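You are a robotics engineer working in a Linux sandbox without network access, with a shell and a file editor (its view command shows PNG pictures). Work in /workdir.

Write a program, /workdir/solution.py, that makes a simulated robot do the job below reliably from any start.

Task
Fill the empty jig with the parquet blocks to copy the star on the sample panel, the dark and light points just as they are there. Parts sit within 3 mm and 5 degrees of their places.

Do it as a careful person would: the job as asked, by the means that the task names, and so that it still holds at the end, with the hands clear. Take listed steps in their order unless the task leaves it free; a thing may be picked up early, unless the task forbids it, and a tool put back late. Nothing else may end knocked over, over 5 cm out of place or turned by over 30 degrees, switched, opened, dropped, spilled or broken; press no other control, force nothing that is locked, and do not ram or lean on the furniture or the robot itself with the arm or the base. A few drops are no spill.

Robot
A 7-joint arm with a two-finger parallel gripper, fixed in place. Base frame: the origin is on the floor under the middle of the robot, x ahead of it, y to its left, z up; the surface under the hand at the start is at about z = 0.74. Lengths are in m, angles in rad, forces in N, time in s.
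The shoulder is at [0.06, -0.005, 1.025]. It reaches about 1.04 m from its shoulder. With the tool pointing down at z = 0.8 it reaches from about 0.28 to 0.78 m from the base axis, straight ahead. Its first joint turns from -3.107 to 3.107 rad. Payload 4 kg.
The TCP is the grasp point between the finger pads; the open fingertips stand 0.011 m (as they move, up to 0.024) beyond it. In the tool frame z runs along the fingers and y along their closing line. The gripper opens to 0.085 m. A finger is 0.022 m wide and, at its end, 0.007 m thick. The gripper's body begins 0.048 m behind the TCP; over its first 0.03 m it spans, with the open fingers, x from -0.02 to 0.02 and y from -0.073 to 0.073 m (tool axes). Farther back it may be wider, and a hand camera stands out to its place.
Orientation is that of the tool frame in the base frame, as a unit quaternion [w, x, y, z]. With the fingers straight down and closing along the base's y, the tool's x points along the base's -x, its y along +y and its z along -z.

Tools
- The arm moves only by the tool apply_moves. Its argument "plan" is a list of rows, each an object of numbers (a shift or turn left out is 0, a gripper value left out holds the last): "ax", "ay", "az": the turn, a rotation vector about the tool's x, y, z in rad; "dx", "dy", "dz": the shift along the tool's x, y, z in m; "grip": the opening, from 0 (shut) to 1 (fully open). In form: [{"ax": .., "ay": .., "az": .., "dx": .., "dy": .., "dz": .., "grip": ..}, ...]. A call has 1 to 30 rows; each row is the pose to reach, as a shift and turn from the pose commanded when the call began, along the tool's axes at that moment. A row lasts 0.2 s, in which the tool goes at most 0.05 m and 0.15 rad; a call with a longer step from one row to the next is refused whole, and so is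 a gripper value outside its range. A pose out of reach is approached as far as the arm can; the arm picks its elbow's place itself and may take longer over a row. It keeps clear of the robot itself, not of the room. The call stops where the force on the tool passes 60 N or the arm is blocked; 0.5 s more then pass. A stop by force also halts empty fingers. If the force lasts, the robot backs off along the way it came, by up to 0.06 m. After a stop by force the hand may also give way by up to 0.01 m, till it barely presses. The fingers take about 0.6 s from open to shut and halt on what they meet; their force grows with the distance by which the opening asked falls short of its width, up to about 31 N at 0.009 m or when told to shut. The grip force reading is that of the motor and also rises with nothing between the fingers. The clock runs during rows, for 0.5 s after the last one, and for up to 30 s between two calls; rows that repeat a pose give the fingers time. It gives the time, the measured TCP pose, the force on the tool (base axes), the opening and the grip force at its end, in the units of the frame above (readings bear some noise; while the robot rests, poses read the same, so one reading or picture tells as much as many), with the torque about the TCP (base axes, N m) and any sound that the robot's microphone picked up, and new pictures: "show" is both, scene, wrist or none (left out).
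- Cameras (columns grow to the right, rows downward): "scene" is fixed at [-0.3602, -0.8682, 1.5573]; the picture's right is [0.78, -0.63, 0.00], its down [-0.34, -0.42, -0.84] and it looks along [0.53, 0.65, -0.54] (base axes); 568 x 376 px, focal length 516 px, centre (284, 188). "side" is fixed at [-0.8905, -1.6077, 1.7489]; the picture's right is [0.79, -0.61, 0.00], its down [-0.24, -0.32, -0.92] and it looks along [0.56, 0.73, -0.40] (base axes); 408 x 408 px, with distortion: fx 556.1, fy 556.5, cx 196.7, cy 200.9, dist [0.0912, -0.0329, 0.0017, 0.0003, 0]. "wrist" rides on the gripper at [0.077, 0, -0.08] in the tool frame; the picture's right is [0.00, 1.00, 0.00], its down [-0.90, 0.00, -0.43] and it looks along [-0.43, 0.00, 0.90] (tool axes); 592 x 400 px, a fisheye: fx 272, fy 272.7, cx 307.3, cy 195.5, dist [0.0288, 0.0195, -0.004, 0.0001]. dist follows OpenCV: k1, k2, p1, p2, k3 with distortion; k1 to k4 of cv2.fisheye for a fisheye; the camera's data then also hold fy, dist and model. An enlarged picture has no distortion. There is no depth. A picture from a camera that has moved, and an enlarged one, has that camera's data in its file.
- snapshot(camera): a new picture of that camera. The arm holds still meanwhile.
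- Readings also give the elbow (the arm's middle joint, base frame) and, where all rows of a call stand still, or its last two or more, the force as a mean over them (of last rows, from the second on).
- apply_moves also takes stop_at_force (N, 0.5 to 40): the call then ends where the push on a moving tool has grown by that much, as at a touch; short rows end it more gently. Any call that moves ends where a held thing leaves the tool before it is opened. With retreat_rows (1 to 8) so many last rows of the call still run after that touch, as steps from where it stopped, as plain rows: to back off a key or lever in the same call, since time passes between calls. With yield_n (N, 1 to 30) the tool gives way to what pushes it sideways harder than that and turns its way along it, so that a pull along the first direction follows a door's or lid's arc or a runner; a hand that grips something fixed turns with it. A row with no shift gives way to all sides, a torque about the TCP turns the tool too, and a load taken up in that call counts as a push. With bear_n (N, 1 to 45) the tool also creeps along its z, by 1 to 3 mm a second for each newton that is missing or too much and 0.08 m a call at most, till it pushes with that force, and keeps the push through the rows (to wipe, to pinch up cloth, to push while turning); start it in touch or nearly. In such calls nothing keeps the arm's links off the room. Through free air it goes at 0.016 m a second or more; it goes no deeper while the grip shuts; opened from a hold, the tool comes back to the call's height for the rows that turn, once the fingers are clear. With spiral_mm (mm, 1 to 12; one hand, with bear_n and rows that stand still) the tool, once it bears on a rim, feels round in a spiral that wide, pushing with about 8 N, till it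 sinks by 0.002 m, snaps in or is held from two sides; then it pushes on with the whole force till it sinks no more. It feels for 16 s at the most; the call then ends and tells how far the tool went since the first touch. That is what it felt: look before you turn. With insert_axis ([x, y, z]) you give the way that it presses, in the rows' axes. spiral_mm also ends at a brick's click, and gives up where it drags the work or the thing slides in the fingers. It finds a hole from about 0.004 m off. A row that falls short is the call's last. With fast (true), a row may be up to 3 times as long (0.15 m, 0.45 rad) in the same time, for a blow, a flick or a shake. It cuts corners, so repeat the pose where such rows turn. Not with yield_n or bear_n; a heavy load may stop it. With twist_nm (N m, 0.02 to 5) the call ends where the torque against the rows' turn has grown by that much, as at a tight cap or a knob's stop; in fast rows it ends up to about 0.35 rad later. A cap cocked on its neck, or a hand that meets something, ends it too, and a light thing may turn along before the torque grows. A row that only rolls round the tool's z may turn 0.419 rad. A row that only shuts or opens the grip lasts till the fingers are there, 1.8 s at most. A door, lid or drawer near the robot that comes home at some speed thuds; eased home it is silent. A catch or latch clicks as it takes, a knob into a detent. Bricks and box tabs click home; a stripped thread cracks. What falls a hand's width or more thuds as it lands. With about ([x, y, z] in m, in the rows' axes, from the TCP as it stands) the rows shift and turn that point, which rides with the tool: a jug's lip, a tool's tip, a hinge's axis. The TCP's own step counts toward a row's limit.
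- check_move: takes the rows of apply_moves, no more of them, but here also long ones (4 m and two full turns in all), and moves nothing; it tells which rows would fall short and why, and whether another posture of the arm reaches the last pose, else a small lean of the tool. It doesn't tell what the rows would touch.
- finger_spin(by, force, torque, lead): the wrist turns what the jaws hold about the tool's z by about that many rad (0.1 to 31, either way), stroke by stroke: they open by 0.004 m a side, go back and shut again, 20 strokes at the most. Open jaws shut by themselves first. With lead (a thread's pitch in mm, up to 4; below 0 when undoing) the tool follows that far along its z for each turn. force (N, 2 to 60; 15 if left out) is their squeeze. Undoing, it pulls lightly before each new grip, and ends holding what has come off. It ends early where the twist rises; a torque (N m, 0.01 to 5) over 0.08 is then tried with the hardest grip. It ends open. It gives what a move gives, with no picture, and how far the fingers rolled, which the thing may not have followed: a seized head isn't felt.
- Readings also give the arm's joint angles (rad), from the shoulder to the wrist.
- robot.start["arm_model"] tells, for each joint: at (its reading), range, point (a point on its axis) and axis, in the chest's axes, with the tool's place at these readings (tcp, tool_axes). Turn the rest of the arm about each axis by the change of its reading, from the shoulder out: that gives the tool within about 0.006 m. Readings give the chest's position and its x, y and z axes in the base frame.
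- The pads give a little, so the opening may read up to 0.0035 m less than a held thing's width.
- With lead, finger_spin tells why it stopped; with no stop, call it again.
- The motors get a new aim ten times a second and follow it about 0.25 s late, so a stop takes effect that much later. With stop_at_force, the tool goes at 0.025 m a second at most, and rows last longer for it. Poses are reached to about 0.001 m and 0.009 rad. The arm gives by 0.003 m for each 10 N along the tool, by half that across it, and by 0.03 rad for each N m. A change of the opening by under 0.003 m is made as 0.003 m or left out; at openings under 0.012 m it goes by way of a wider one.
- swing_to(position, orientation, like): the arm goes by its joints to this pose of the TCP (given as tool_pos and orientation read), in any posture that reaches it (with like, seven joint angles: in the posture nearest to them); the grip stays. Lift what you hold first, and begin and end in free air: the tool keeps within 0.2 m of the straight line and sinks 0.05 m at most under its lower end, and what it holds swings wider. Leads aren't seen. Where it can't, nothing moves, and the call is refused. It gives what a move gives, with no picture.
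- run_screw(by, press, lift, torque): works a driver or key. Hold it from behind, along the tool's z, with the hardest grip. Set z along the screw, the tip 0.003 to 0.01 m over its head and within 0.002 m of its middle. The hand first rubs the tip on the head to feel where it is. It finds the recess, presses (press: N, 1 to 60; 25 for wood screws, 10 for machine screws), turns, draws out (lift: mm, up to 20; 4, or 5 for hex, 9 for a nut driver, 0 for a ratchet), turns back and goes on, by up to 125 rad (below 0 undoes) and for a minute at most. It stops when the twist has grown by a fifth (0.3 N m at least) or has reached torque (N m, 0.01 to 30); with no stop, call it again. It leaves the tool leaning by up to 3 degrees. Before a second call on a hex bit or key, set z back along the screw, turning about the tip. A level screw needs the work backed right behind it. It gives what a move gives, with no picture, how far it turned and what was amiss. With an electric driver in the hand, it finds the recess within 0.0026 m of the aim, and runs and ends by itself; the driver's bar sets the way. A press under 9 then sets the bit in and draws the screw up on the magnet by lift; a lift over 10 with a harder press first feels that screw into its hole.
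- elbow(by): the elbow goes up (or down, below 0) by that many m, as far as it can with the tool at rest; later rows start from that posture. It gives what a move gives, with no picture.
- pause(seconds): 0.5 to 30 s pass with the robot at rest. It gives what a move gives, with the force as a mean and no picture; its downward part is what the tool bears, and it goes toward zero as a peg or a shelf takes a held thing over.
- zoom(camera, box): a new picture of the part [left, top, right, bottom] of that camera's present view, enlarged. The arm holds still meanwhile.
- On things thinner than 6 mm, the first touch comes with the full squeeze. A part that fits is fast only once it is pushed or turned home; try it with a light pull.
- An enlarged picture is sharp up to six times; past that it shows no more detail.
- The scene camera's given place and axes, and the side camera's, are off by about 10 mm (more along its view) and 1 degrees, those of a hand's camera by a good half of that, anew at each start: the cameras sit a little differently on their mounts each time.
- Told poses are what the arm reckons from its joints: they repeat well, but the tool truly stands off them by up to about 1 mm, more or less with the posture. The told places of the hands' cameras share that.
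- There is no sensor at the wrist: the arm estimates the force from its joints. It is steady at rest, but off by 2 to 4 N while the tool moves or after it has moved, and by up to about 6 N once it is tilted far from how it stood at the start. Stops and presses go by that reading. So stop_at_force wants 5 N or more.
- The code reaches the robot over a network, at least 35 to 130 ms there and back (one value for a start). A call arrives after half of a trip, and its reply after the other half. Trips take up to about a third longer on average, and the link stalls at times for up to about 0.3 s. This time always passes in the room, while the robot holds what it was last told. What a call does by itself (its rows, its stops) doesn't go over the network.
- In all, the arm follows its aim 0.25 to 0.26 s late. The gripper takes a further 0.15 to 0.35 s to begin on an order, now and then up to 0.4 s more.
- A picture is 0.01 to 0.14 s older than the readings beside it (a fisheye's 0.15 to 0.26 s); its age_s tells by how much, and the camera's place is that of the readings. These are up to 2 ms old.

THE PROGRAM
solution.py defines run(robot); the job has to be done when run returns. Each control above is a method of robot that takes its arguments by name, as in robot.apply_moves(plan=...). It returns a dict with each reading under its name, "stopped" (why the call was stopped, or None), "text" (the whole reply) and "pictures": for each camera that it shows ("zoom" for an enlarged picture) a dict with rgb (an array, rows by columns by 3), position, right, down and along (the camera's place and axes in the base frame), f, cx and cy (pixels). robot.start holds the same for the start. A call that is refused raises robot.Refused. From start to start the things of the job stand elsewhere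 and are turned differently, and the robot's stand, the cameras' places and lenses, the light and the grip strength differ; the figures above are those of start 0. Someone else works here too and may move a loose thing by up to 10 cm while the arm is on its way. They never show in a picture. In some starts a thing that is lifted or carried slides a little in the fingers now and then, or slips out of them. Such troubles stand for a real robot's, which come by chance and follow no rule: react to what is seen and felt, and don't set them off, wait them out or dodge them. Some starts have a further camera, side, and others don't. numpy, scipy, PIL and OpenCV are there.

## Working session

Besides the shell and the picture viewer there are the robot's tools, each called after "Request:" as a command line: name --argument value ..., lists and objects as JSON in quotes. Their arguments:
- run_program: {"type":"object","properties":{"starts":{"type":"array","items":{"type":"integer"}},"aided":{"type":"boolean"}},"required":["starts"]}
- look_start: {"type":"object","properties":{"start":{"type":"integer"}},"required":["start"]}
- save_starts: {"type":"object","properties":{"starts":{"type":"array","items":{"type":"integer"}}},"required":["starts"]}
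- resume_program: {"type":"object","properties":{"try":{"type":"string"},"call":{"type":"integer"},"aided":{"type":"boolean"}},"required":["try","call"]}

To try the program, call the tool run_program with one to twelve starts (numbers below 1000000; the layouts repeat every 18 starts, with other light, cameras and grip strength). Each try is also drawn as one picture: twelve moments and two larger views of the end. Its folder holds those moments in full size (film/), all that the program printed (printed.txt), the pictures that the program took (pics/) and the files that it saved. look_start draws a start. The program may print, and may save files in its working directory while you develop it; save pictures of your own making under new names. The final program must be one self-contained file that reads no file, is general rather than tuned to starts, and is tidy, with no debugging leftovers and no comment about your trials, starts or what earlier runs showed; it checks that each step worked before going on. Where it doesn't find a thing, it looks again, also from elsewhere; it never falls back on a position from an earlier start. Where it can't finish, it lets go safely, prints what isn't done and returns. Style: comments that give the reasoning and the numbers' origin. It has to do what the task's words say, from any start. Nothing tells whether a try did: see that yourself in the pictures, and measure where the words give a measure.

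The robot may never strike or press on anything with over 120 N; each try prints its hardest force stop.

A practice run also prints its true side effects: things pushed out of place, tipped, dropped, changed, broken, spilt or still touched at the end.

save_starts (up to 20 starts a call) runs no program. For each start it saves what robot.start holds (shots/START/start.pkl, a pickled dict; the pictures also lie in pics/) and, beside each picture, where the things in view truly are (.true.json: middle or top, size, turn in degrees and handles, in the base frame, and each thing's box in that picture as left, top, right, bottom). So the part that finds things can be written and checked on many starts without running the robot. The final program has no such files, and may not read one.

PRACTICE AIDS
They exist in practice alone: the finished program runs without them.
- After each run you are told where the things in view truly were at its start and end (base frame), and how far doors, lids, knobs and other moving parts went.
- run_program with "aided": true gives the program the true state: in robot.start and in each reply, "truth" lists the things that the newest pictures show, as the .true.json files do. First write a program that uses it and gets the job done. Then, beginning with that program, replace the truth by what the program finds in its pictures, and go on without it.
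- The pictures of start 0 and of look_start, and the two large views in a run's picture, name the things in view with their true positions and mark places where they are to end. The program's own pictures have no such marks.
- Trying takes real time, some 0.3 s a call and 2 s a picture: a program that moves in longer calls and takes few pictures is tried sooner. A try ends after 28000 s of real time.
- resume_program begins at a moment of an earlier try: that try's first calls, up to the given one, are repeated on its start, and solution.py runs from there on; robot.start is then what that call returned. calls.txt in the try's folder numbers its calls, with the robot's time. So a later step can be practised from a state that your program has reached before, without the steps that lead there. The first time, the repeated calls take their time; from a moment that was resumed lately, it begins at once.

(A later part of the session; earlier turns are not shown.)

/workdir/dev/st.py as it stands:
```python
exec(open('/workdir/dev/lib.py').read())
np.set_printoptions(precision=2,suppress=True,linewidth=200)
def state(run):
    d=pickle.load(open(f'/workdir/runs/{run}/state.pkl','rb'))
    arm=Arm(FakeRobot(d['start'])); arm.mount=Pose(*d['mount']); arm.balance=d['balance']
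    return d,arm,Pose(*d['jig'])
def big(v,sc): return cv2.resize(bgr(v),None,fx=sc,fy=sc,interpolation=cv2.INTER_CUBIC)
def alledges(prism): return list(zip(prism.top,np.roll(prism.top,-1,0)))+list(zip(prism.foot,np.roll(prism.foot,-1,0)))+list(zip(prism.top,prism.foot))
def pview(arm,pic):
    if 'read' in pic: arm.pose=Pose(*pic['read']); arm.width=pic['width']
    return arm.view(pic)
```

```bash
cd /workdir && sed -n 1,370p src/70_job.py
```

```text
# ---------------------------------------------------------------- the job

# The parts leave 1.2 mm between them if the outer ones touch the frame and the diamonds'
# middles lie 48.6 mm from the centre; no part is then over 1.2 mm from its place.
LAYOUT = star_places(0.0486, INNER)
TOLERANCE = np.array([0.003, np.radians(5)])  # as the task gives it
TOUCH = 6.0  # N: the least push that the force reading tells from its own errors


def fit_block(view, block, axes, spread, screens=()):
    """Fits a block to a picture, with the spread given along other axes than its own."""
    frame = Pose(block.pose.p, axes)
    inner = frame.inverse() @ block.pose
    edges = block.shape.edges_facing if block.pose.tilt > 0.5 else block.shape.edges_seen

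    def edges_of(eye, pixel):
        return [(inner(a), inner(b)) for a, b in edges(inner.inverse()(eye), pixel)]

    frame, quality = fit_edges(view, edges_of, frame, spread, screens)
    return Block(block.kind, frame @ inner), quality


def solids_of(blocks):
    return [block.solid for block in blocks]


class Slot:
    """A place in the jig. Poses are in the jig's frame; `laid` is the block's, once it is in."""

    def __init__(self, kind, place, aim):
        self.kind, self.shape, self.is_point = kind, SHAPES[kind], kind in POINTS
        self.place, self.aim = (pose.at_height(LAID_Z - FRAME_Z) for pose in (place, aim))
        self.laid, self.seen_from, self.proud, self.corrections = None, None, False, 0
        # Toward the battens that an outer part lies against.
        self.outward = np.zeros(3) if self.is_point else np.sign(aim.p.round(3)) * (1, 1, 0)

    def take_in(self, pose):
        self.laid, self.proud = Pose.flat(*pose.p[:2], self.place.p[2], pose.yaw), False

    def twist(self, pose):
        return wrap(self.place.yaw - pose.yaw, self.shape.period)

    def error(self, pose):
        """How far a block at that pose is from the place, as a share of the tolerance."""
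        return (np.abs([np.hypot(*(pose.p - self.place.p)[:2]), self.twist(pose)]) / TOLERANCE).max()

    def gaps_to(self, others, pose):
        """The gap to the nearest of the other slots' blocks, all round a block at that pose."""
        return gaps(pose(self.shape.rim)[:, None], 0, [(other.shape.prism, other.laid or other.aim) for other in others])


class Job:
    def __init__(self, robot):
        self.robot, self.arm = robot, Arm(robot)
        self.room = Room(self.arm)
        self.slots, self.loose = [], []
        self.doubtful = []  # what was last seen beyond the number of blocks that there are
        self.held = None  # the block in the hand, with its pose in the tool's frame
        self.squeeze = 0.0  # the opening asked of the fingers to hold it
        self.misses = []  # stances of grasps that went wrong
        self.last_seen = None  # where a block went missing
        self.hunts = 0  # looks for it since then
        self.due = []  # slots whose blocks may have moved since they were measured
        self.inspections = 0  # looks at all laid blocks since one was last touched
        self.steps = self.troubles = 0

    # ------------------------------------------------------------ moving and looking

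    def laid_blocks(self, jig=None, but=None):
        return [Block(slot.kind, (jig or self.room.jig) @ slot.laid)
                for slot in self.slots if slot.laid and slot is not but]

    def others(self, block):
        return [other for other in self.loose + self.doubtful + self.laid_blocks() if other is not block]

    def disturb(self, slots):
        self.due, self.inspections = self.due + slots, 0

    def lose(self, point):
        """Notes that a block was last at that point; it may have hit others since."""
        self.last_seen, self.hunts = point, 0
        self.disturb(self.slots)

    def check_hold(self):
        """Empty fingers go on to the opening asked, 12 mm under the block's width."""
        if self.held and self.arm.width < self.squeeze + 0.005:
            block, self.held = self.held, None
            self.lose(self.arm.lately(block.middle))
            raise Trouble(f"a {block.kind} block slipped out of the fingers")

    def move(self, *stances, **options):
        """A move that is to touch nothing and to keep what is held."""
        done = self.arm.move(*stances, **options)
        self.check_hold()
        if not done:
            raise Trouble(f"a move was stopped: {self.arm.stopped}")

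    def way_to(self, goal, width):
        high = solids_of(block for block in self.loose if not block.on_bench)
        return self.room.route(self.arm.stance, goal, width, self.held, high)

    def go(self, goal, width=None):
        """Travels to the goal; the fingers narrow on the way, and widen only there."""
        arm = self.arm
        arm.tidy_posture()
        narrow = width if width and width < arm.width else None
        way = self.way_to(goal, narrow or arm.width)
        if way is None:
            raise Trouble("no free way for the hand")
        self.move(*way, width=narrow, settle=2)
        if width and width > arm.width + 0.002:
            arm.grip(width)

    def face(self, target, distance, yaw):
        """Goes to a free stance that shows the target, as near the yaw as can be."""
        stances = self.arm.viewpoints(target, distance, yaw)
        free = self.room.clearance(stances, FULL_OPEN, [self.room.cover]) > 2 * TRAVEL_GAP
        if not free.any():
            raise Trouble("no stance from which to look")
        self.go(stances[free][0], FULL_OPEN)

    def look_at(self, target, distance, yaw, points=None):
        self.face(target, distance, yaw)
        return self.arm.look(points)

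    # ------------------------------------------------------------ the survey

    def find_jig(self):
        """The jig's rough pose, from the first pictures or else from looks to either side."""
        arm = self.arm
        views = arm.look(), View(self.robot.start["pictures"]["scene"])
        found = [find_jig(view, arm.pose.p, 0.5) for view in views]
        for angle in (0.0, 0.5, -0.5, 1.0):
            if max(score for score, _ in found) > 0.15:
                break
            target = (arm.shoulder + 0.45 * heading(angle)) * (1, 1, 0) + UP * BENCH_Z
            found.append(find_jig(self.look_at(target, 0.42, angle), target, 0.4))
        score, jig = max(found, key=lambda match: match[0])
        if score < 0.1:
            raise Trouble("the jig was not found")
        return jig

    def survey(self, turn_by):
        """Measures the camera, the jig, the bench and the easel, and reads the sample."""
        arm = self.arm
        self.room = room = Room(arm)
        jig = self.find_jig()
        bearing = arm.bearing(jig.p)
        yaws = sorted(bearing + wrap(jig.yaw + turn_by + k * np.pi / 2 - bearing) for k in range(4))
        views = [self.look_at(jig.p, 0.38, yaw) for yaw in (yaws if arm.joints[6] < 0 else yaws[::-1])]
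        rough = [find_jig(view, jig.p, 0.05)[1] or jig for view in views]
        rough = [Pose.flat(*pose.p, jig.yaw + wrap(pose.yaw - jig.yaw, np.pi / 2)) for pose in rough]
        # The spread covers the search's steps and the lens's told place, worst along its view.
        arm.mount, jig = calibrate(views, rough, (0.006, 0.006, 0.025, 0.02, 0.02, 0.07))
        floor = np.mean([view.colour_at(jig(JIG_BOX.top * 0.5 - UP * 0.01)) for view in views], 0)
        arm.balance *= floor.mean() / floor  # the jig's floor is a neutral grey
        for view in views:
            view.rgb *= floor.mean() / floor

        easel, points = self.read_sample(views, jig)
        # The star is copied as one sees it who faces the sample: its top is the jig's far side.
        jig = min((jig @ quarter for quarter in QUARTERS), key=lambda pose: abs(wrap(pose.yaw - easel.yaw)))
        room.furnish(jig, find_bench(views, jig))
        room.add_easel(easel)

        # Views from the sides fix the camera's roll, and near ones its distance from the fingers.
        views += self.bench_views(turn_by)
        views += [self.look_at(jig.p, 0.19, jig.yaw + side * np.pi / 2)
                  for side in ((1, -1) if arm.joints[6] > 0 else (-1, 1))]
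        arm.mount, room.jig = calibrate(views, [jig] * len(views), (0.006, 0.006, 0.004, 0.01, 0.01, 0.025),
                                        [room.easel])
        kinds = [kind for kind, _ in PATTERN[:8]] + points
        self.slots = [Slot(kind, place, aim) for kind, (_, place), (_, aim) in zip(kinds, PATTERN, LAYOUT)]
        self.update(self.detect(views, Grid(jig.p, 0.6, 0.0025, jig.yaw)))
        x, y, _ = jig.inverse()(np.vstack([jig(JIG_BOX.top)] + [block.middle for block in self.loose])).T
        room.proven = Prism(rectangle(x.min(), x.max(), y.min(), y.max()), -1, 1), jig

    def read_sample(self, views, jig):
        """The easel's pose and the kinds of its star's points."""
        arm = self.arm
        for angle in (None, 0.0, -0.8, 0.8):
            if angle is not None:
                yaw = arm.bearing(jig.p) + angle
                views = [self.look_at(jig.p + 0.12 * heading(yaw), 0.42, yaw + np.pi / 2)]
            easel, quality = max((find_easel(view, jig.p) for view in views), key=lambda fit: fit[1])
            if quality < 0.85:
                continue
            # From over the jig, the star is in plain view beside the fingers.
            yaws = easel.yaw + np.array([1, -1]) * np.pi / 2
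            for yaw in sorted(yaws, key=lambda yaw: abs(wrap(yaw - arm.stance[3]))):
                view = self.look_at((jig.p + easel.p) / 2, 0.41, yaw)
                panel, quality = fit_edges(view, star_edges, easel @ PANEL,
                                           (0.006, 0.006, 0.006, 0.04, 0.02, 0.04), spacing=0.003)
                points = read_points(view, panel)
                if quality > 0.85 and points:
                    return easel, points
        raise Trouble("the sample could not be read")

    def bench_views(self, turn_by):
        """Pictures of the bench on either side of the jig."""
        jig = self.room.jig
        sides = (1, -1) if jig.inverse()(self.arm.pose.p)[1] > 0 else (-1, 1)
        return [self.look_at(jig((x, side * 0.29, 0)), 0.33, jig.yaw + way * side * np.pi / 2 + turn_by)
                for side in sides for x, way in ((-0.04, 1), (0.14, -1))]

    # ------------------------------------------------------------ keeping track of the blocks

    def detect(self, views, grid):
        """The blocks that the views show lying flat on the bench."""
        room = self.room
        jig = [(JIG_BOX, room.jig)]
        things = jig + [room.easel] + solids_of(block for block in self.loose if not block.on_bench)

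        def plausible(block):
            return (room.inset(block.middle) > 0 and gaps(block.middle[None], 0, things) > 0.008
                    and gaps(block.pose(block.shape.prism.top - UP * 0.01), 0, jig) > -0.003)

        return find_blocks(views, grid, [room.easel], plausible)

    def update(self, found):
        """Lists blocks just seen in place of those that they overlap. One too many of a kind
        is either mistaken or has been moved there, and is only kept clear of."""
        self.doubtful = []
        for new in found:
            under = [old for old in self.loose if old.on_bench and np.linalg.norm(old.middle - new.middle) < 0.032]
            if new.kind in [old.kind for old in under] + self.missing():
                self.loose = [new] + [old for old in self.loose if old not in under]
            elif not under:
                self.doubtful.append(new)

    def missing(self):
        """The kinds of which fewer blocks are known than the star needs."""
        known = Counter(block.kind for block in self.loose + self.laid_blocks())
        return list(Counter(slot.kind for slot in self.slots) - known)

    def hunt(self):
        """One more look for missing blocks: where one was last, all over the bench, or in the jig."""
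        jig, stage = self.room.jig, self.hunts % 3
        turn_by = wrap(0.7 * self.steps, np.pi / 2)  # never twice from the same side
        self.hunts += 1
        if stage == 1:
            views = self.bench_views(turn_by) + [self.look_at(jig((-0.1, 0, 0)), 0.33, jig.yaw + turn_by)]
            self.update(self.detect(views, Grid(jig.p, 0.6, 0.0025, jig.yaw)))
        elif stage == 2:
            self.look_round(jig.p, turn_by)
        elif self.last_seen is not None:
            self.look_round(self.last_seen, turn_by)

    def look_round(self, point, turn_by):
        """Looks from three sides for missing blocks near a point, however they have come to lie."""
        arm, jig, near = self.arm, self.room.jig, np.r_[point[:2], FRAME_Z]
        yaw, way = arm.stance[3] + turn_by, -np.sign(arm.joints[6])
        views = [self.look_at(near, 0.26, yaw + way * angle) for angle in (0, 1.6, 3.1)]
        self.update(self.detect(views, Grid(near, 0.16, 0.002)))
        for kind in self.missing():
            known = solids_of(self.loose + self.laid_blocks()) + self.room.low[1:] + [(JIG_FLOOR, jig)]
            block, merit = find_stray(views, kind, near, 0.12, known)
            # A block on edge has a small outline, which fits by chance more easily.
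            if merit < (0.72 if block.on_edge else 0.62):
                continue
            block = self.measure_stray(self.look_at(block.middle, 0.2, arm.stance[3], block.corners), block)
            if block:
                self.loose.append(block)
                self.adopt(block, 2)

    def adopt(self, block, within):
        """Counts a block as laid if it lies flat within so many tolerances of an empty place for it."""
        pose = self.room.jig.inverse() @ block.pose
        for slot in self.slots:
            if (slot.kind == block.kind and not slot.laid and slot.corrections < 4 and slot.error(pose) < within
                    and block.corners[:, 2].max() < LAID_Z + 0.004):
                self.loose.remove(block)
                slot.take_in(pose)
                self.disturb([slot])
                return True
        return False

    def measure_stray(self, view, block):
        """A block that may lie aslant, as a near picture has it, or None."""
        screens = solids_of(self.others(block)) + self.room.low[1:]
        seen, quality = fit_block(view, block, np.eye(3), (0.004, 0.004, 0.003, 0.15, 0.15, 0.08), screens)
        if seen.pose.tilt < 0.15:  # one picture tells a slight tilt badly, and mostly there is none
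            tops = THICKNESS + np.array([BENCH_Z, FLOOR_Z, FRAME_Z, LAID_Z])
            level = Pose.flat(*seen.pose.p[:2], tops[np.abs(tops - seen.pose.p[2]).argmin()], seen.pose.yaw)
            flat, fit = fit_block(view, Block(block.kind, level), np.eye(3), (0.003, 0.003, 0, 0, 0, 0.05), screens)
            if fit > quality - 0.05:
                seen, quality = flat, fit
        return seen if quality > 0.7 else None

    def look_again(self, block):
        """Brings the list up to date round a block; gives it as it lies now, or None."""
        if block.on_bench:
            found = self.detect([self.arm.look()], Grid(block.pose.p, 0.16, 0.002))
        else:
            found = list(filter(None, [self.measure_stray(self.arm.look(block.corners), block)]))
        self.loose.remove(block)
        self.update(sorted(found, key=lambda seen: np.linalg.norm(seen.middle - block.middle)))
        for seen in self.loose:
            if seen.kind == block.kind and np.linalg.norm(seen.middle - block.middle) < 0.02:
                return seen
        self.lose(block.middle)
        return None

    # ------------------------------------------------------------ taking a block

    def placings(self, slot, in_hand):
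        """The turns of the slot's aim in which the hand can lay a block so held, best first."""
        options = []
        for angle in np.arange(0, 6, slot.shape.period):
            stance = self.arm.stance_for(self.room.jig @ slot.aim @ Pose.flat(0, 0, 0, angle) @ in_hand.inverse())
            if self.room.clearance([stance, raised(stance, 0.04)], FULL_OPEN, []).min() > TRAVEL_GAP:
                # From outside, the camera has the nearest batten of the frame right below it.
                options.append((-heading(stance[3]) @ self.room.jig.R @ slot.aim.p, angle))
        return [angle for _, angle in sorted(options)]

    def best_grasp(self, block, slots, upright):
        """A free grasp that has not failed before and, if it is upright, a slot that it suits."""
        slots = sorted((slot for slot in slots if slot.kind == block.kind),
                       key=lambda slot: np.linalg.norm(self.room.jig(slot.aim.p) - block.pose.p))
        for grasp in free_grasps(self.room, block, upright, self.others(block)):
            if any(np.abs((grasp.stance - miss) * (1, 1, 1, 0.1, 0.1, 0.1)).max() < 0.01 for miss in self.misses):
                continue
            in_hand = pose_of(grasp.stance).inverse() @ block.pose
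            slot = next((slot for slot in slots if self.placings(slot, in_hand)), None) if upright else None
            if slot or not upright:
                return block, grasp, slot
        return None

    def choose(self, blocks, slots):
        """The next block, grasp and slot: one to lay, one to fetch, else one that is in the way."""
        blocks = sorted(blocks, key=lambda block: np.linalg.norm(block.pose.p - self.arm.pose.p))
        crowding = [other for block in blocks if block.on_bench for other in self.loose
                    if 0 < np.linalg.norm(other.pose.p - block.pose.p) < 0.11]
        choices = (self.best_grasp(block, slots, upright)
                   for group, upright in ((blocks, True), (blocks, False), (crowding, False)) for block in group)
        return next(filter(None, choices), None)

    def approach(self, block, grasp, slots):
        """Brings the open hand over the block. Gives the choice anew if a picture from there confirms it."""
        self.misses.append(grasp.stance)  # unless the hand gets there
        self.go(raised(grasp.stance, LIFT), grasp.opening)
        self.misses.pop()
        block = self.look_again(block)
        choice = block and (grasp.upright and self.best_grasp(block, slots, True)
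                            or self.best_grasp(block, slots, False))
        if choice:
            way = raised(choice[1].stance, LIFT) - self.arm.stance
            if np.linalg.norm(way[:3]) < 0.03 and np.linalg.norm(way[3:]) < 0.45:
                return choice
        return None

    def take(self, block, grasp):
        """Closes the fingers on the block and lifts it."""
        arm = self.arm
        above, near = raised(grasp.stance, LIFT), raised(grasp.stance, 0.024)
        if abs(grasp.opening - arm.width) > 0.003:
            arm.grip(grasp.opening)
        self.move(above, near, settle=1)
        arm.settle(near, (0, 0, fingertip(grasp.width)), 0.0008)
        self.squeeze = max(0.0, grasp.width - 0.012)
        self.loose.remove(block)
        self.disturb([] if block.on_bench else self.slots)
        self.misses.append(grasp.stance)  # unless the block comes up
        if arm.move(grasp.stance, step=0.005, settle=1, stop_at_force=TOUCH + 2 * (not grasp.upright)):
            arm.grip(self.squeeze)
            # A fixed thing in the fingers would show in the first centimetre of the lift.
            if (-0.005 < arm.width - grasp.width < (0.003 if grasp.upright else 0.016)
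                    and arm.move(raised(grasp.stance, 0.01), step=0.005, stop_at_force=2 * TOUCH)):
                self.held = Block(block.kind, pose_of(grasp.stance).inverse() @ block.pose)  # the pads centre it
                self.move(above, step=0.02)
```

```bash
cd /workdir && sed -n 371,740p src/70_job.py; cat dev/x_trace.py; cat dev/t_det.py
```

```text
                self.misses.pop()
                return
            arm.grip(grasp.opening)
        self.lose(block.middle)
        raise Trouble(f"the fingers did not get hold of the {block.kind} block")

    def release(self):
        """Lets go. Gives the block as it last was in the hand."""
        arm = self.arm
        self.check_hold()
        block, width, self.held = Block(self.held.kind, arm.pose @ self.held.pose), arm.width, None
        # Opened wide at once, the block would follow one pad; from a hair's gap it drops straight.
        arm.send([arm.aim] * 3, width + 0.002)
        arm.grip(width + 0.009)
        return block

    def rise(self):
        self.move(raised(self.arm.stance, LIFT), step=0.02)

    def resting_places(self):
        """(block, stance) for setting the held block down where the upright hand can take it, best first."""
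        arm, room, held = self.arm, self.room, self.held
        spots = Grid(room.jig.p, 0.45, 0.02, room.jig.yaw).at(BENCH_Z + 0.011).reshape(-1, 3)
        things = solids_of(self.loose + self.doubtful) + [(JIG_BOX, room.jig)]
        space = np.min([gaps(spots[:, None], 0, things), gaps(spots[:, None] + UP * [[0], [0.1]], 0.06, room.tall),
                        room.inset(spots)], 0)
        radius = np.linalg.norm((spots - arm.shoulder)[:, :2], axis=1)
        cost = np.linalg.norm(spots - arm.pose.p, axis=1) + 8 * (0.075 - space).clip(0)
        cost += 8 * gaps(spots[:, None], 0, [room.proven]).clip(0)
        cost[(space < 0.052) | (radius < 0.32) | (radius > 0.66)] = np.inf
        # A block held by its faces is stood on one edge, 0.7 rad from flat at most. That is past the
        # tipping point of each kind (0.83 for a triangle on its long side), so it then falls flat.
        leans = itertools.product((1, -1), (0.6, 0.7)) if held.on_edge else [(1, 0.0)]
        rests = [levelled(arm.pose.R @ held.pose.R, side, tilt) for side, tilt in leans]
        for spot in spots[np.argsort(cost)[:np.isfinite(cost).sum()]]:
            for angle, rest in itertools.product(sorted(np.arange(-7, 8) * 0.4, key=abs), rests):
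                block = Block(held.kind, Pose(R=turn(UP * angle) @ rest))
                block.pose.p += np.r_[(spot - block.middle)[:2], BENCH_Z - block.corners[:, 2].min()]
                stance = raised(arm.stance_for(block.pose @ held.pose.inverse()), 0.001)
                if (room.clearance(stance, arm.width + 0.012, things + [slab(BENCH_Z - 0.004)])[0] > 0.005
                        and room.clearance(raised(stance, LIFT), arm.width, [room.cover], held)[0] > 0.008):
                    yield block, stance

    def park(self):
        """Sets the held block down on the bench."""
        arm = self.arm
        for block, stance in itertools.islice(self.resting_places(), 60):
            if self.way_to(raised(stance, LIFT), arm.width):
                break
        else:
            raise Trouble("no free spot on the bench")
        self.go(raised(stance, LIFT))
        self.move(raised(stance, 0.018))
        arm.move(stance, step=0.005, settle=1, stop_at_force=TOUCH + 2)
        self.release()
        if block.pose.tilt > 0.5:  # it leans on one finger, which is drawn out from under it
            self.troubles += 1
            self.lose(block.middle)
            self.move(stance - np.r_[0.04 * arm.pose.R[:, 2], 0, 0, 0], step=0.01)
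        else:
            self.loose.append(block)
        self.rise()

    # ------------------------------------------------------------ laying it

    def measure_held(self, screens=()):
        """Measures anew how the block sits in the hand. False if it cannot be made out."""
        view = self.arm.look(self.arm.pose(self.held.corners))
        block = Block(self.held.kind, view.tool @ self.held.pose)
        # Between the pads it can slide and pitch, but hardly move otherwise. A wide search
        # may settle on the wrong edges, so it comes last.
        for sunk, slide, pitch in ((0, 0.003, 0.05), (0.005, 0.005, 0.08), (0, 0.008, 0.15), (0, 0.012, 0.35)):
            guess = Block(block.kind, block.pose.shifted(sunk * view.tool.R[:, 2]))
            seen, quality = fit_block(view, guess, view.tool.R, (slide, 0.0008, slide, 0.01, pitch, 0.015), screens)
            if quality > 0.8:
                if np.linalg.norm(block.pose.step_to(seen.pose)[3:5]) < 0.025:  # within the fit's own scatter
                    level = Block(block.kind, Pose(seen.pose.p, block.pose.R))
                    seen = fit_block(view, level, view.tool.R, (0.001, 0.0005, 0.002, 0, 0, 0.01), screens)[0]
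                self.held = Block(block.kind, view.tool.inverse() @ seen.pose)
                return True
        return False

    def measure_jig(self, view):
        """The jig as a picture has it. This takes out the error of the arm's readings at that stance."""
        blocks = self.laid_blocks() + self.loose
        if self.held:
            blocks.append(Block(self.held.kind, view.tool @ self.held.pose))
        screens = solids_of(block for block in blocks if np.linalg.norm(block.pose.p - self.room.jig.p) < 0.2)
        jig, quality = fit_edges(view, jig_edges, self.room.jig, (0.002, 0.002, 0.0005, 0.002, 0.002, 0.004),
                                 screens, 0.002)
        if quality < 0.5:
            raise Trouble("the jig's frame could not be made out")
        return jig

    def best_fit(self, slot):
        """Where a block is to go: an outer one against the frame, a diamond midway between its neighbours."""
        if not slot.is_point:
            return slot.aim
        others = [other for other in self.slots if other is not slot]

        def pinches(x):
            gap = slot.gaps_to(others, slot.aim @ Pose.flat(x[0], x[1], 0, x[2]))
            return np.r_[(0.002 - gap).clip(0), 0.3 * x * (1, 1, 0.03)] * 1e3

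        x = least_squares(pinches, np.zeros(3), x_scale=(1e-3, 1e-3, 0.03)).x
        return slot.aim @ Pose.flat(x[0], x[1], 0, x[2])

    def holding_at(self, place, above=0.0):
        """The stance that has the held block so far above a place."""
        return self.arm.stance_for(place.shifted(UP * above) @ self.held.pose.inverse())

    def height_to_let_go(self, place):
        """How far above its place the block is when the fingers just clear the frame or the other blocks."""
        balls = finger_balls(self.arm.width)
        lowest = (pose_of(self.holding_at(place))(balls[:, :3])[:, 2] - balls[:, 3]).min()
        level = place.p[2] - (0 if self.held.kind in POINTS else LAID_Z - FRAME_Z)
        return max(0.0, level + 0.0012 - lowest)

    def insert(self, slot, aim):
        """One try at lowering the held block into its place. True if it went in, False if it met
        something and was drawn out again, None if it sits too badly in the hand."""
        arm = self.arm
        entry = aim.shifted(-0.0015 * slot.outward)  # outer parts come in wide of the frame
        # Turned askew, the block's edges cannot be mistaken for those of the pattern below.
        hover = self.holding_at(self.room.jig @ entry, THICKNESS + 0.013)
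        askew = hover + np.outer((0.35, -0.35), (0, 0, 0, 1, 0, 0))
        self.go(askew[self.room.clearance(askew, arm.width, []).argmax()])
        if not self.measure_held() or self.held.pose.tilt > 0.12:
            return None
        self.move(self.holding_at(self.room.jig @ entry, THICKNESS + 0.013), settle=1)
        jig = self.measure_jig(arm.look())
        height, middle = self.height_to_let_go(jig @ entry), self.held.middle
        if height > 0.014:
            return None
        over = self.holding_at(jig @ entry, THICKNESS + 0.002)
        self.move(over, step=0.01, settle=1)
        arm.settle(over, middle, 0.0003 if slot.is_point else 0.0006)
        lag = (arm.stance - over) * (1, 1, 0, 1, 0, 0)
        down = self.holding_at(jig @ entry, max(height, 0.001)) + lag
        arm.move(down, step=0.004, settle=1, stop_at_force=TOUCH)
        self.check_hold()
        went_in = arm.pose.p[2] < down[2] + 0.003
        if went_in and slot.is_point:
            # A tip that catches on a neighbour tilts the block in the fingers with little force.
            went_in = (self.measure_held(solids_of(self.laid_blocks(jig)))
                       and (arm.pose @ self.held.pose)(slot.shape.prism.foot)[:, 2].max() < (jig @ aim).p[2] - 0.005)
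        elif went_in:
            # Half a millimetre too far makes sure of touching the frame and the floor.
            home = self.holding_at(jig @ aim.shifted(0.0005 * slot.outward), max(height, 0.001))
            self.move(home + lag, settle=1)
            if slot.kind == "triangle":
                arm.settle(home, middle, 0.0003, wall=jig.R @ slot.outward)
            if height < 0.001:
                self.move(raised(arm.stance, -0.0015))
        self.disturb([slot] if went_in else self.slots)
        if not went_in:
            self.move(raised(over, 0.011), step=0.01)
            return False
        slot.take_in(jig.inverse() @ self.release().pose)
        slot.corrections = 0
        self.rise()
        return True

    def lay(self, slot):
        """Lays the held block in the slot; if that does not work, it is still held."""
        for _ in range(3):
            angles = self.placings(slot, self.held.pose)
            if not angles or self.insert(slot, self.best_fit(slot) @ Pose.flat(0, 0, 0, angles[0])) is not False:
                return

    def fetch(self, blocks, slots):
        """Takes one of the blocks, and lays it if the grasp suits a slot."""
        choice = self.choose(blocks, slots)
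        if not choice:
            block = blocks[self.troubles % len(blocks)]
            self.face(block.middle, 0.22, self.arm.stance[3])
            block = self.look_again(block)
            if block and not self.choose([block], slots) and not self.adopt(block, 5):
                self.rake(block)
            return
        choice = self.approach(*choice[:2], slots)
        if choice:
            block, grasp, slot = choice
            self.take(block, grasp)
            if slot:
                self.lay(slot)

    # ------------------------------------------------------------ checking and correcting

    def inspect(self, slots):
        """Measures the blocks in these slots; a second look at all of them is from the other side."""
        arm, jig, again = self.arm, self.room.jig, self.inspections > 0
        yaw = jig.yaw + np.pi / 2 * round((arm.stance[3] - jig.yaw) / (np.pi / 2)) + np.pi * again
        whole = self.look_at(jig.p, 0.27, yaw, jig(JIG_BOX.top * 1.05))
        jig = self.measure_jig(whole)
        eye, frame = jig.inverse()(whole.pose.p), lightness(whole.colour_at(jig(JIG_BOX.top * 0.93)))
        self.due, self.inspections = [], self.inspections + (slots is self.slots)
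        for slot in [slot for slot in self.slots if slot.laid and slot in slots]:
            block = Block(slot.kind, jig @ slot.laid)
            block.pose, quality = trace_top(arm.look(block.corners), block)
            # Neighbours outline an empty place as well; its floor is grey and darker than maple.
            pale = lightness(whole.colour_at(block.pose(slot.shape.prism.top * 0.4))) > frame
            if quality < 0.4 or kind_by_colour(whole, block) != slot.kind or (slot.kind == "light" and not pale):
                slot.laid = None
                self.lose(block.middle)
                raise Trouble(f"a {slot.kind} block is not in its place")
            before = slot.laid
            slot.take_in(jig.inverse() @ block.pose)
            if again:
                # A top that stands too high seems to move against the camera.
                base, shift = (slot.seen_from - eye)[:2], slot.laid.p - before.p
                slot.height = eye[2] * (shift[:2] @ base) / max(base @ base, 0.06 ** 2)
                slot.proud = slot.height > 0.003
                slot.laid = slot.laid.shifted(-shift / 2)
            slot.seen_from = eye

    def worst_laid(self):
        """A laid block that is near the tolerance, stands proud or narrows an empty place too much."""
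        laid = [slot for slot in self.slots if slot.laid and slot.corrections < 5]
        for slot in laid:
            if slot.error(slot.laid) > 0.7 or slot.proud:
                return slot
        for hole in self.slots:
            others = [other for other in self.slots if other is not hole]
            if laid and not hole.laid and hole.gaps_to(others, self.best_fit(hole)).min() < 0.0002:
                nearest = min(laid, key=lambda slot: hole.gaps_to([slot], hole.aim).min())
                if hole.gaps_to([nearest], hole.aim).min() < 0.0004:
                    return nearest
        return None

    def correct(self, slot):
        """Slides a laid block home. One that is turned is taken out again if the fingers find room."""
        slot.corrections += 1
        jig, laid, shift = self.room.jig, slot.laid, self.best_fit(slot).p - slot.laid.p
        block, slot.laid = Block(slot.kind, jig @ laid), None
        stuck = slot.corrections > 3 and (slot.proud or slot.error(laid) > 0.9)
        if stuck or (abs(slot.twist(laid)) > 0.05 and self.best_grasp(block, [], False)):
            self.loose.append(block)
            return
        slot.laid = laid
        # The arm gives by about half a millimetre before the block starts to slide.
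        shift *= 1 + 0.0005 / max(np.linalg.norm(shift), 0.001)
        self.drag(block.pose(np.r_[slot.shape.rim[:, :2].mean(0), 0]), jig.R @ shift, slot.twist(laid), 0.0015)
        slot.laid = laid.shifted(0.7 * shift)

    def rake(self, block):
        """Slides a block that cannot be grasped as it lies to where the fingers find most room."""
        corners, room = block.corners, self.room
        near = [other for other in self.others(block) if np.linalg.norm(other.middle - block.middle) < 0.15]
        things = room.tall + room.low[1:] + solids_of(near)
        ways = np.array([heading(k * np.pi / 8 + self.steps) for k in range(16)])
        shifts = ways[:, None] * np.arange(0, 0.046, 0.003)[:, None]
        outline = np.vstack([block.shape.rim[:, :2], block.shape.prism.outline])
        points = block.pose(np.c_[outline, np.full(len(outline), 0.005 - THICKNESS)]) + shifts[:, :, None]
        space = np.minimum(gaps(points[..., None, :], 0, things), room.inset(points))
        reached = np.logical_and.accumulate(space.min(2) > min(space[0, 0].min(), 0) - 0.001, axis=1)
        reached[0, 2], reached[:, :2] = True, False  # a jammed block is at least jogged
        shifts, finger_gaps = shifts[reached], []
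        for _, tips, width, span in face_holds(block) if block.on_edge else side_holds(block, False):
            balls = finger_balls(span + 0.006)
            finger_gaps.append(gaps(tips(balls[:, :3] - UP * fingertip(width)) + shifts[:, None], balls[:, 3], things))
        merit = np.max(finger_gaps, 0).clip(None, 0.006) + 0.2 * space[reached].clip(-1, 0.015).mean(1)
        self.troubles += 1
        top = corners[corners[:, 2] > corners[:, 2].max() - 0.004].mean(0)
        self.drag(top, shifts[merit.argmax()], 0.0, 0.003)
        self.loose.remove(block)
        self.lose(block.middle)

    def drag(self, point, shift, twist, depth):
        """Presses the shut fingertips so deep on a point of a block's top and draws them along."""
        arm = self.arm
        self.disturb(self.slots)
        tip = Pose(point + UP * fingertip(0))
        stances = np.array([arm.stance_for(tip @ Pose(R=turn(UP * (arm.stance[3] + angle)) @ FINGERS_DOWN))
                            for angle in sorted(np.arange(-7, 8) * 0.4, key=abs)])
        stroke = np.r_[shift, twist, 0, 0]
        free = np.minimum(*(self.room.clearance(at, 0.0, []) for at in (stances, stances + stroke))) > TRAVEL_GAP
        if not free.any():
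            raise Trouble("a block can be neither grasped nor pushed")
        stance = stances[free][0]
        self.go(raised(stance, LIFT), 0.001)
        self.move(raised(stance, 0.02), step=0.015)
        arm.move(raised(stance, -depth), step=0.004, settle=1, stop_at_force=2 * TOUCH)
        arm.move(arm.stance + stroke, step=0.003, settle=1, stop_at_force=2 * TOUCH)
        self.rise()

    # ------------------------------------------------------------ the whole

    def step(self):
        """Does the next thing that is due. False once nothing is."""
        at_hand = {block.kind for block in self.loose}
        empty = [slot for slot in self.slots if not slot.laid and slot.kind in at_hand]
        # The outer parts go first: the frame steadies them, and they steady the points.
        slots = [slot for slot in empty if not slot.is_point] or empty
        strays = [block for block in self.loose if not block.on_bench]
        if not self.slots:
            self.survey(0.3 * self.troubles)
        elif self.held:
            self.park()
        elif self.missing() and self.hunts < 6:
            self.hunt()
        elif strays:
            self.fetch(strays, slots)
        elif any(slot.laid for slot in self.due):
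            self.inspect(self.due)
        elif worst := self.worst_laid():
            self.correct(worst)
        elif slots:
            self.fetch([block for block in self.loose if any(slot.kind == block.kind for slot in slots)], slots)
        elif self.inspections < 2:
            self.inspect(self.slots)
        else:
            return False
        return True

    def draw_back(self):
        """Rises straight up clear of the blocks, without pulling on anything that the fingers caught."""
        stance = self.arm.stance
        if stance[2] < LAID_Z + 0.06:
            self.arm.move(at_height(stance, LAID_Z + 0.065), step=0.005, stop_at_force=3 * TOUCH)

    def work(self):
        """Steps on till all is done. What goes wrong is left by rising, and the next step looks anew."""
        while self.steps < 300:  # 35 steps do when nothing goes wrong
            self.steps += 1
            try:
                self.check_hold()
                if not self.step():
                    return
            except Trouble as trouble:
                self.troubles += 1
                if self.troubles > 40:
                    raise
                print(f"Setback: {trouble}.")
                self.draw_back()

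    def leave(self):
        """Sets down what is still held, if need be on whatever lies below, and draws the hand back."""
        with contextlib.suppress(Trouble):
            if self.held:
                self.park()
        with contextlib.suppress(Trouble):
            if self.held:
                self.arm.move(at_height(self.arm.stance, BENCH_Z + THICKNESS), step=0.005, stop_at_force=TOUCH)
                self.release()
        with contextlib.suppress(Trouble):
            self.draw_back()

    def faults(self):
        """What is not done, in words."""
        if not self.slots:
            return ["no block is laid"]
        faults = [f"a {slot.kind} block is " + ("off its place" if slot.laid else "not laid")
                  for slot in self.slots if not slot.laid or slot.proud or slot.error(slot.laid) > 1]
        return faults or ["the last check was not made"] * (self.inspections < 2)


def run(robot):
    job = Job(robot)
    try:
        job.work()
    except Trouble as trouble:
        print(f"Giving up: {trouble}.")
    job.leave()
    faults = job.faults()
    print("Not done: " + "; ".join(faults) + "." if faults else "Done: all sixteen blocks lie in their places.")


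# ---- development trace
import time as _time, pickle as _pickle, traceback as _tb, builtins as _b
np.set_printoptions(precision=2, suppress=True, linewidth=200)
_log = open('trace.txt', 'w'); _calls = [0]; _pics = []; _J = []
def _p(*a): print(f'[{_calls[0]}|p{len(_pics)}]', *a, file=_log, flush=True)
def _mm(pose, ref=None):
    if ref is not None: pose = ref.inverse() @ pose
    return f'{pose.p*1e3} y{np.degrees(pose.yaw):.2f} t{np.degrees(pose.tilt):.2f}'
def _world(j): return dict(loose=[(b.kind,b.pose.p,b.pose.R) for b in j.loose], laid=[(s.kind, s.laid and (s.laid.p, s.laid.R)) for s in j.slots], held=j.held and (j.held.kind,j.held.pose.p,j.held.pose.R))
class _Robot:
    def __init__(s, r): s._r = r; s.start = r.start
    def __getattr__(s, n):
        f = getattr(s._r, n)
        if not callable(f) or n == 'Refused': return f
        def g(**k):
            rep = f(**k); _calls[0] += 1
            if n in ('snapshot', 'zoom'): _pics.append(dict(list(rep['pictures'].values())[0], read=(_J[0].arm.pose.p,_J[0].arm.pose.R), width=_J[0].arm.width, call=_calls[0], world=_world(_J[0])))
            elif n not in ('apply_moves', 'elbow'): _p(n, k, np.array(rep.get('joint angles', [])))
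            if rep.get('stopped'): _p('STOPPED', rep['stopped'][:75], 'at', np.array(rep['tool_pos'])*1e3, 'F', rep['force'], 'w', rep['width'])
            if 'sound' in rep['text'].lower() or 'heard' in rep['text'].lower(): _p('SOUND', [l for l in rep['text'].split('\n') if 'sound' in l.lower() or 'heard' in l.lower()])
            return rep
        return g
def _wrap(cls, name, before=None, after=None):
    f = getattr(cls, name, None)
    if f is None: return
    def g(self, *a, **k):
        if before: _p(name, '>', before(self, *a, **k))
        try: r = f(self, *a, **k)
        except Trouble as e:
            if name == 'step': _p(name, 'TROUBLE', e)
            raise
        if after: _p(name, '<', after(self, r, *a, **k))
        return r
    setattr(cls, name, g)
_q = [0]; _qs = []
_fe = fit_edges
def fit_edges(*a, **k):
    r = _fe(*a, **k); _q[0] = round(r[1], 2); _qs.append(_q[0]); return r
_fs = find_stray
def find_stray(views, kind, near, *a):
    b, m = _fs(views, kind, near, *a); _p('find_stray <', f'{m:.2f}', _bl(_J[0], b)); return b, m
_tt = trace_top
def trace_top(v, b):
    r = _tt(v, b); _qs.append(round(r[1], 2)); return r
def _bl(j, b): return b and f"{b.kind}@{j.room.jig.inverse()(b.pose.p)[:2]*1e3}" + ('' if b.on_bench else f' z{b.pose.p[2]*1e3:.1f} t{np.degrees(b.pose.tilt):.1f}')
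def _laid(j, due): return ' '.join(f"{i}:({(s.laid.p-s.aim.p)[0]*1e3:.1f},{(s.laid.p-s.aim.p)[1]*1e3:.1f},{np.degrees(-s.twist(s.laid)):.1f})" for i, s in enumerate(j.slots) if s.laid and s in due)
_wrap(Job, 'survey', after=lambda j, r, *a: f"n={len(j.loose)} {''.join(sorted(b.kind[0] for b in j.loose))} jig {_mm(j.room.jig)} mount {Pose().step_to(j.arm.mount)*1e3} easel {_mm(j.room.easel[1]@EASEL_FRAME.inverse(), j.room.jig)} {''.join(s.kind[0] for s in j.slots[8:])} {np.array(j.room.bounds)}")
_wrap(Job, 'hunt', before=lambda j: f"{j.hunts} {j.missing()} {j.last_seen is not None and j.room.jig.inverse()(j.last_seen)[:2]*1e3}", after=lambda j, r: f"{j.missing()} n={len(j.loose)}")
_wrap(Job, 'look_again', after=lambda j, r, b: f"{_bl(j,b)} -> {r and round(float(1e3*np.linalg.norm(b.pose.p-r.pose.p)),1)} n={len(j.loose)} {[_bl(j,x) for x in j.doubtful] or ''}")
_wrap(Job, 'measure_stray', after=lambda j, r, v, b: f"q{_q[0]} {_bl(j,r)}")
_wrap(Job,'step')
_wrap(Job,'insert',after=lambda j,r,s,a: f'{r} aim {(a.p-s.aim.p)[:2]*1e3} F{j.arm.force}')
_wrap(Job, 'take', before=lambda j, b, g: f"{_bl(j,b)} c{g.cost:.2f} up{g.upright} st{g.stance} open{g.opening*1e3:.0f}", after=lambda j, r, b, g: f"w{j.arm.width*1e3:.1f} held {_mm(j.held.pose)}")
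_wrap(Job, 'park', after=lambda j, r: f'{j.loose and _bl(j, j.loose[-1])} {j.missing()}')
_wrap(Job, 'adopt', after=lambda j, r, b, w: r)
_wrap(Arm, 'grip', after=lambda a, r, w: f'{w*1e3:.1f} {a.width*1e3:.1f}')
_wrap(Job, 'measure_held', after=lambda j, r, *a: f"{r} q{_q[0]} {_mm(j.held.pose)} w{j.arm.width*1e3:.1f}")
_wrap(Job, 'measure_jig', after=lambda j, r, v: (f"q{_q[0]} {j.room.jig.step_to(r)*1e3}", _qs.clear())[0])
_wrap(Job, 'lay', before=lambda j, s: f"slot {j.slots.index(s)} {s.kind}", after=lambda j, r, s: f"{bool(s.laid)} " + (f"{(s.laid.p-s.aim.p)[:2]*1e3} {np.degrees(-s.twist(s.laid)):.2f}" if s.laid else ''))
_wrap(Job, 'inspect', after=lambda j, r, due: f"{_laid(j, due)} minq {min(_qs, default=1)} err {max([s.error(s.laid) for s in j.slots if s.laid], default=0):.2f}" + (f" H {np.array([getattr(s,'height',0) for s in j.slots])*1e3}" if j.inspections > 1 else ''))
_wrap(Job, 'correct', before=lambda j, s: f"slot {j.slots.index(s)} err {s.error(s.laid):.2f} proud {s.proud} to {(j.best_fit(s).p-s.aim.p)[:2]*1e3}")
_wrap(Job, 'rake', before=lambda j, b: _bl(j, b))
_wrap(Job, 'drag', before=lambda j, p, s, t, d: f"{j.room.jig.inverse()(p)*1e3} by {(s@j.room.jig.R)*1e3} tw {t:.3f}")
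_wrap(Arm, 'settle', after=lambda a, r, g, p, t, **k: f"{r} miss {(pose_of(g)(p)-a.pose(p))*1e3} F{a.force}")
_init = Job.__init__
def _ji(self, r): _init(self, r); _J.append(self)
Job.__init__ = _ji
_run = run
def run(robot):
    t = _time.time()
    try: _run(_Robot(robot))
    except Exception:
        _p(_tb.format_exc()); print(_tb.format_exc()[-700:])
    j = _J[0]
    _pickle.dump(dict(pics=_pics, mount=(j.arm.mount.p, j.arm.mount.R), balance=j.arm.balance, jig=j.room.jig and (j.room.jig.p, j.room.jig.R), start=robot.start,
                      slots=[(s.kind, s.laid and (s.laid.p, s.laid.R)) for s in j.slots]), open('state.pkl', 'wb'))
    print('laid', sum(bool(s.laid) for s in j.slots), 'calls', _calls[0], 'pics', len(_pics), 'secs', round(_time.time() - t))
exec(open('/workdir/dev/mkjob.py').read())
run=sys.argv[1]; cx,cy=map(float,sys.argv[2].split(',')); ims=[]
for ns in sys.argv[3:]:
    ns=list(map(int,ns.split(',')))
    j=mkjob(run,ns[0]); d=state(run)[0]; views=[pview(j.arm,d['pics'][n-1]) for n in ns]
    grid=Grid(j.room.jig((cx/1e3,cy/1e3,0)),0.16,0.002)
    image=footprints(views,grid,[j.room.easel]); ims.append(cv2.resize((image[::-1]*255).astype(np.uint8),None,fx=2.5,fy=2.5))
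    print('views',ns)
    for score,block in [m for k in ("square","triangle","dark") for m in outline_matches(image,grid,k)]:
        w=[v for v in views if v.sees(block.corners).mean()>0.7]
        at=j.room.jig.inverse()(block.pose.p)[:2]*1e3
        if np.hypot(at[0]-cx,at[1]-cy)>70: continue
        if not w: print('  ',block.kind,at,round(score,2),'no witness'); continue
        v=min(w,key=lambda v:v.pixel_size(block.pose.p))
        block.pose,q=fit_edges(v,block.shape.edges_seen,block.pose,(0.005,0.005,0,0,0,0.13))
        print('  ',block.kind,at,round(float(score),2),'q',round(q,2),kind_by_colour(v,block))
    print('  =>',[(b.kind,j.room.jig.inverse()(b.pose.p)[:2]*1e3) for b in j.detect(views,grid)])
cv2.imwrite('/tmp/v.png',np.hstack(ims))
```

```bash
cd /workdir && cat dev/mkjob.py dev/t_bench4.py dev/build.sh dev/lint.py; ls runs | tail -40; grep -n "hunt\|look_again\|TROUBLE" runs/021_start11/trace.txt | head -60
```

```text
exec(open('/workdir/dev/st.py').read())
def mkjob(run,n):
    """The job as it stood at picture n."""
    d,arm,jig=state(run); j=Job(FakeRobot(d['start'])); j.arm=arm; j.room=room=Room(arm)
    views=[pview(arm,p) for p in d['pics'][:12] if p.get('dist') is not None]
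    room.furnish(jig,find_bench(views[1:5],jig))
    easel,q=max((find_easel(v,jig.p) for v in views[1:6]),key=lambda f:f[1]); room.add_easel(easel)
    p=d['pics'][n-1]; w=p['world']; pview(arm,p); arm.aim=arm.pose
    j.slots=[Slot(k,a,b) for (k,l),(_,a),(_,b) in zip(w['laid'],PATTERN,LAYOUT)]
    for s,(k,l) in zip(j.slots,w['laid']): s.laid=l and Pose(*l)
    j.loose=[Block(k,Pose(a,b)) for k,a,b in w['loose']]
    j.held=w['held'] and Block(w['held'][0],Pose(*w['held'][1:]))
    arm.joints=list(arm.joints); arm.joints[6]=wrap(stance_of(arm.pose,0)[3]-arm.bearing(arm.pose.p))
    arm.tidy_posture=lambda:None
    return j
exec(open('/workdir/dev/st.py').read())
for f in sorted(glob.glob('/workdir/runs/0*_start*/state.pkl')):
    run=f.split('/')[-2]
    if int(run[:3])<14 or run[:3]=='020': continue
    d,arm,jig=state(run)
    views=[pview(arm,p) for p in d['pics'][:12] if p.get('dist') is not None]
    print(run.ljust(12),np.array(find_bench(views[1:5],jig)).T.ravel())
#!/bin/bash
# build.sh [extra files]: solution.py = the sources (+ development extras)
cd /workdir; cat src/*.py "$@" > solution.py; python3 -m py_compile solution.py
import ast,sys,builtins,symtable
src=open(sys.argv[1] if len(sys.argv)>1 else '/workdir/solution.py').read()
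top=symtable.symtable(src,'s','exec'); G={s.get_name() for s in top.get_symbols() if s.is_assigned() or s.is_imported() or s.is_namespace()}
used=set()
def walk(t):
    for s in t.get_symbols():
        if s.is_referenced() and (s.is_global() or t is top):
            used.add(s.get_name())
            if s.get_name() not in G and not hasattr(builtins,s.get_name()): print('undefined',s.get_name(),'in',t.get_name())
        if t.get_type()=='function' and s.is_local() and not s.is_referenced() and not s.get_name().startswith(('_','.')) and s.get_name()!='self' and not any(c.lookup(s.get_name()).is_free() for c in t.get_children() if s.get_name() in c.get_identifiers()): print('unused local',s.get_name(),'in',t.get_name())
    for c in t.get_children(): walk(c)
walk(top); print('unused globals',sorted(G-used))
tree=ast.parse(src); defs=set(); loads=set(); selfs=set()
for n in ast.walk(tree):
    if isinstance(n,ast.ClassDef): defs|={m.name for m in n.body if isinstance(m,ast.FunctionDef)}|{t.id for m in n.body if isinstance(m,ast.Assign) for t in m.targets}
    if isinstance(n,ast.Attribute):
        (defs if isinstance(n.ctx,ast.Store) else loads).add(n.attr)
        if isinstance(n.value,ast.Name) and n.value.id in('self','arm','room','slot','block','job') and isinstance(n.ctx,ast.Load): selfs.add(n.attr)
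print('unknown attrs',selfs-defs,'unused attrs',{d for d in defs-loads if not d.startswith('__')})
print('long lines',[i+1 for i,l in enumerate(src.split('\n')) if len(l)>120])
011_start2
011_start5
011_start9
012_start0
012_start1
012_start2
012_start3
013_start0
013_start1
013_start2
013_start5
014_start22
014_start23
014_start24
014_start25
015_start22
015_start23
015_start27
015_start28
016_start0
016_start1
016_start2
016_start3
017_start0
017_start2
017_start4
017_start6
018_start11
018_start12
018_start7
018_start8
019_start11
019_start13
019_start7
019_start8
020_start11
021_start10
021_start11
021_start14
021_start3
2:[28|p12] hunt > 0 ['light'] False
3:[28|p12] hunt < ['light'] n=15
4:[28|p12] hunt > 1 ['light'] False
5:[41|p17] hunt < [] n=16
6:[43|p18] look_again < square@[-107.27  132.13] -> 0.4 n=16 
21:[66|p23] look_again < triangle@[ -1.59 150.22] -> 1.1 n=15 
37:[88|p28] look_again < square@[-132.82 -218.51] -> 0.2 n=14 
52:[110|p33] look_again < square@[116.06 205.1 ] -> 0.2 n=13 
67:[133|p38] look_again < triangle@[  62.11 -279.87] -> 1.1 n=12 
83:[158|p43] look_again < triangle@[ -78.   -309.89] -> 0.3 n=11 
99:[182|p48] look_again < square@[ 188.21 -182.43] -> 0.2 n=10 
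107:[196|p49] look_again < square@[  20. -300.] -> 0.6 n=10 
122:[221|p54] look_again < triangle@[-114.66  362.22] -> 0.5 n=9 
130:[235|p55] look_again < triangle@[-100.  300.] -> 1.4 n=9 
134:[237|p55] step TROUBLE the fingers did not get hold of the triangle block
135:[238|p55] hunt > 0 ['triangle'] [-101.02  299.02]
140:[248|p59] hunt < [] n=9
142:[250|p60] look_again < triangle@[-101.1   299.88] z765.1 t1.5 -> 1.0 n=9 
144:[252|p61] look_again < triangle@[-101.68  299.84] z764.3 t0.7 -> 1.3 n=9 
148:[254|p61] step TROUBLE the fingers did not get hold of the triangle block
149:[255|p61] hunt > 0 ['triangle'] [-100.93  299.92]
151:[262|p64] hunt < [] n=9
154:[273|p73] look_again < triangle@[-101.6   298.88] -> 0.9 n=9 ['light@[-150.32  308.22]']
162:[287|p74] look_again < triangle@[-80. 180.] -> 0.5 n=9 
178:[310|p79] look_again < light@[-145.89   32.61] -> 0.9 n=8 
199:[351|p95] look_again < light@[-147.29 -102.35] -> 0.6 n=7 
206:[361|p95] step TROUBLE injected
207:[361|p95] hunt > 0 ['light'] [12.36 33.3 ]
212:[370|p99] hunt < [] n=7
214:[372|p100] look_again < light@[14.66 33.25] z776.0 t1.4 -> 0.9 n=7 
224:[397|p111] look_again < light@[-80. 180.] -> 0.1 n=7 
240:[424|p117] look_again < light@[  84.6  -173.62] -> 1.0 n=6 
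247:[436|p117] step TROUBLE injected
248:[436|p117] hunt > 0 ['light'] [  4.01 -27.55]
253:[448|p121] hunt < [] n=6
255:[451|p122] look_again < light@[  4.06 -27.69] z775.5 t0.7 -> 1.1 n=6 
265:[478|p134] look_again < dark@[ -24.92 -199.71] -> 1.1 n=6 
281:[500|p140] look_again < dark@[  0.   233.38] -> 0.4 n=5 
297:[525|p146] look_again < light@[ 100. -180.] -> 4.5 n=4 
313:[552|p152] look_again < light@[-179.29  258.42] -> None n=2 ['triangle@[-148.92  299.3 ]']
314:[552|p152] hunt > 0 ['light'] [-179.29  258.42]
316:[559|p155] hunt < [] n=3
319:[576|p170] look_again < light@[-149.77  307.63] -> 1.3 n=3 
335:[601|p176] look_again < dark@[ 43.79 349.36] -> 0.4 n=2 
351:[628|p182] look_again < dark@[ 145.6  -271.01] -> 1.1 n=1 
359:[642|p183] look_again < dark@[  80. -260.] -> 0.6 n=1 
```

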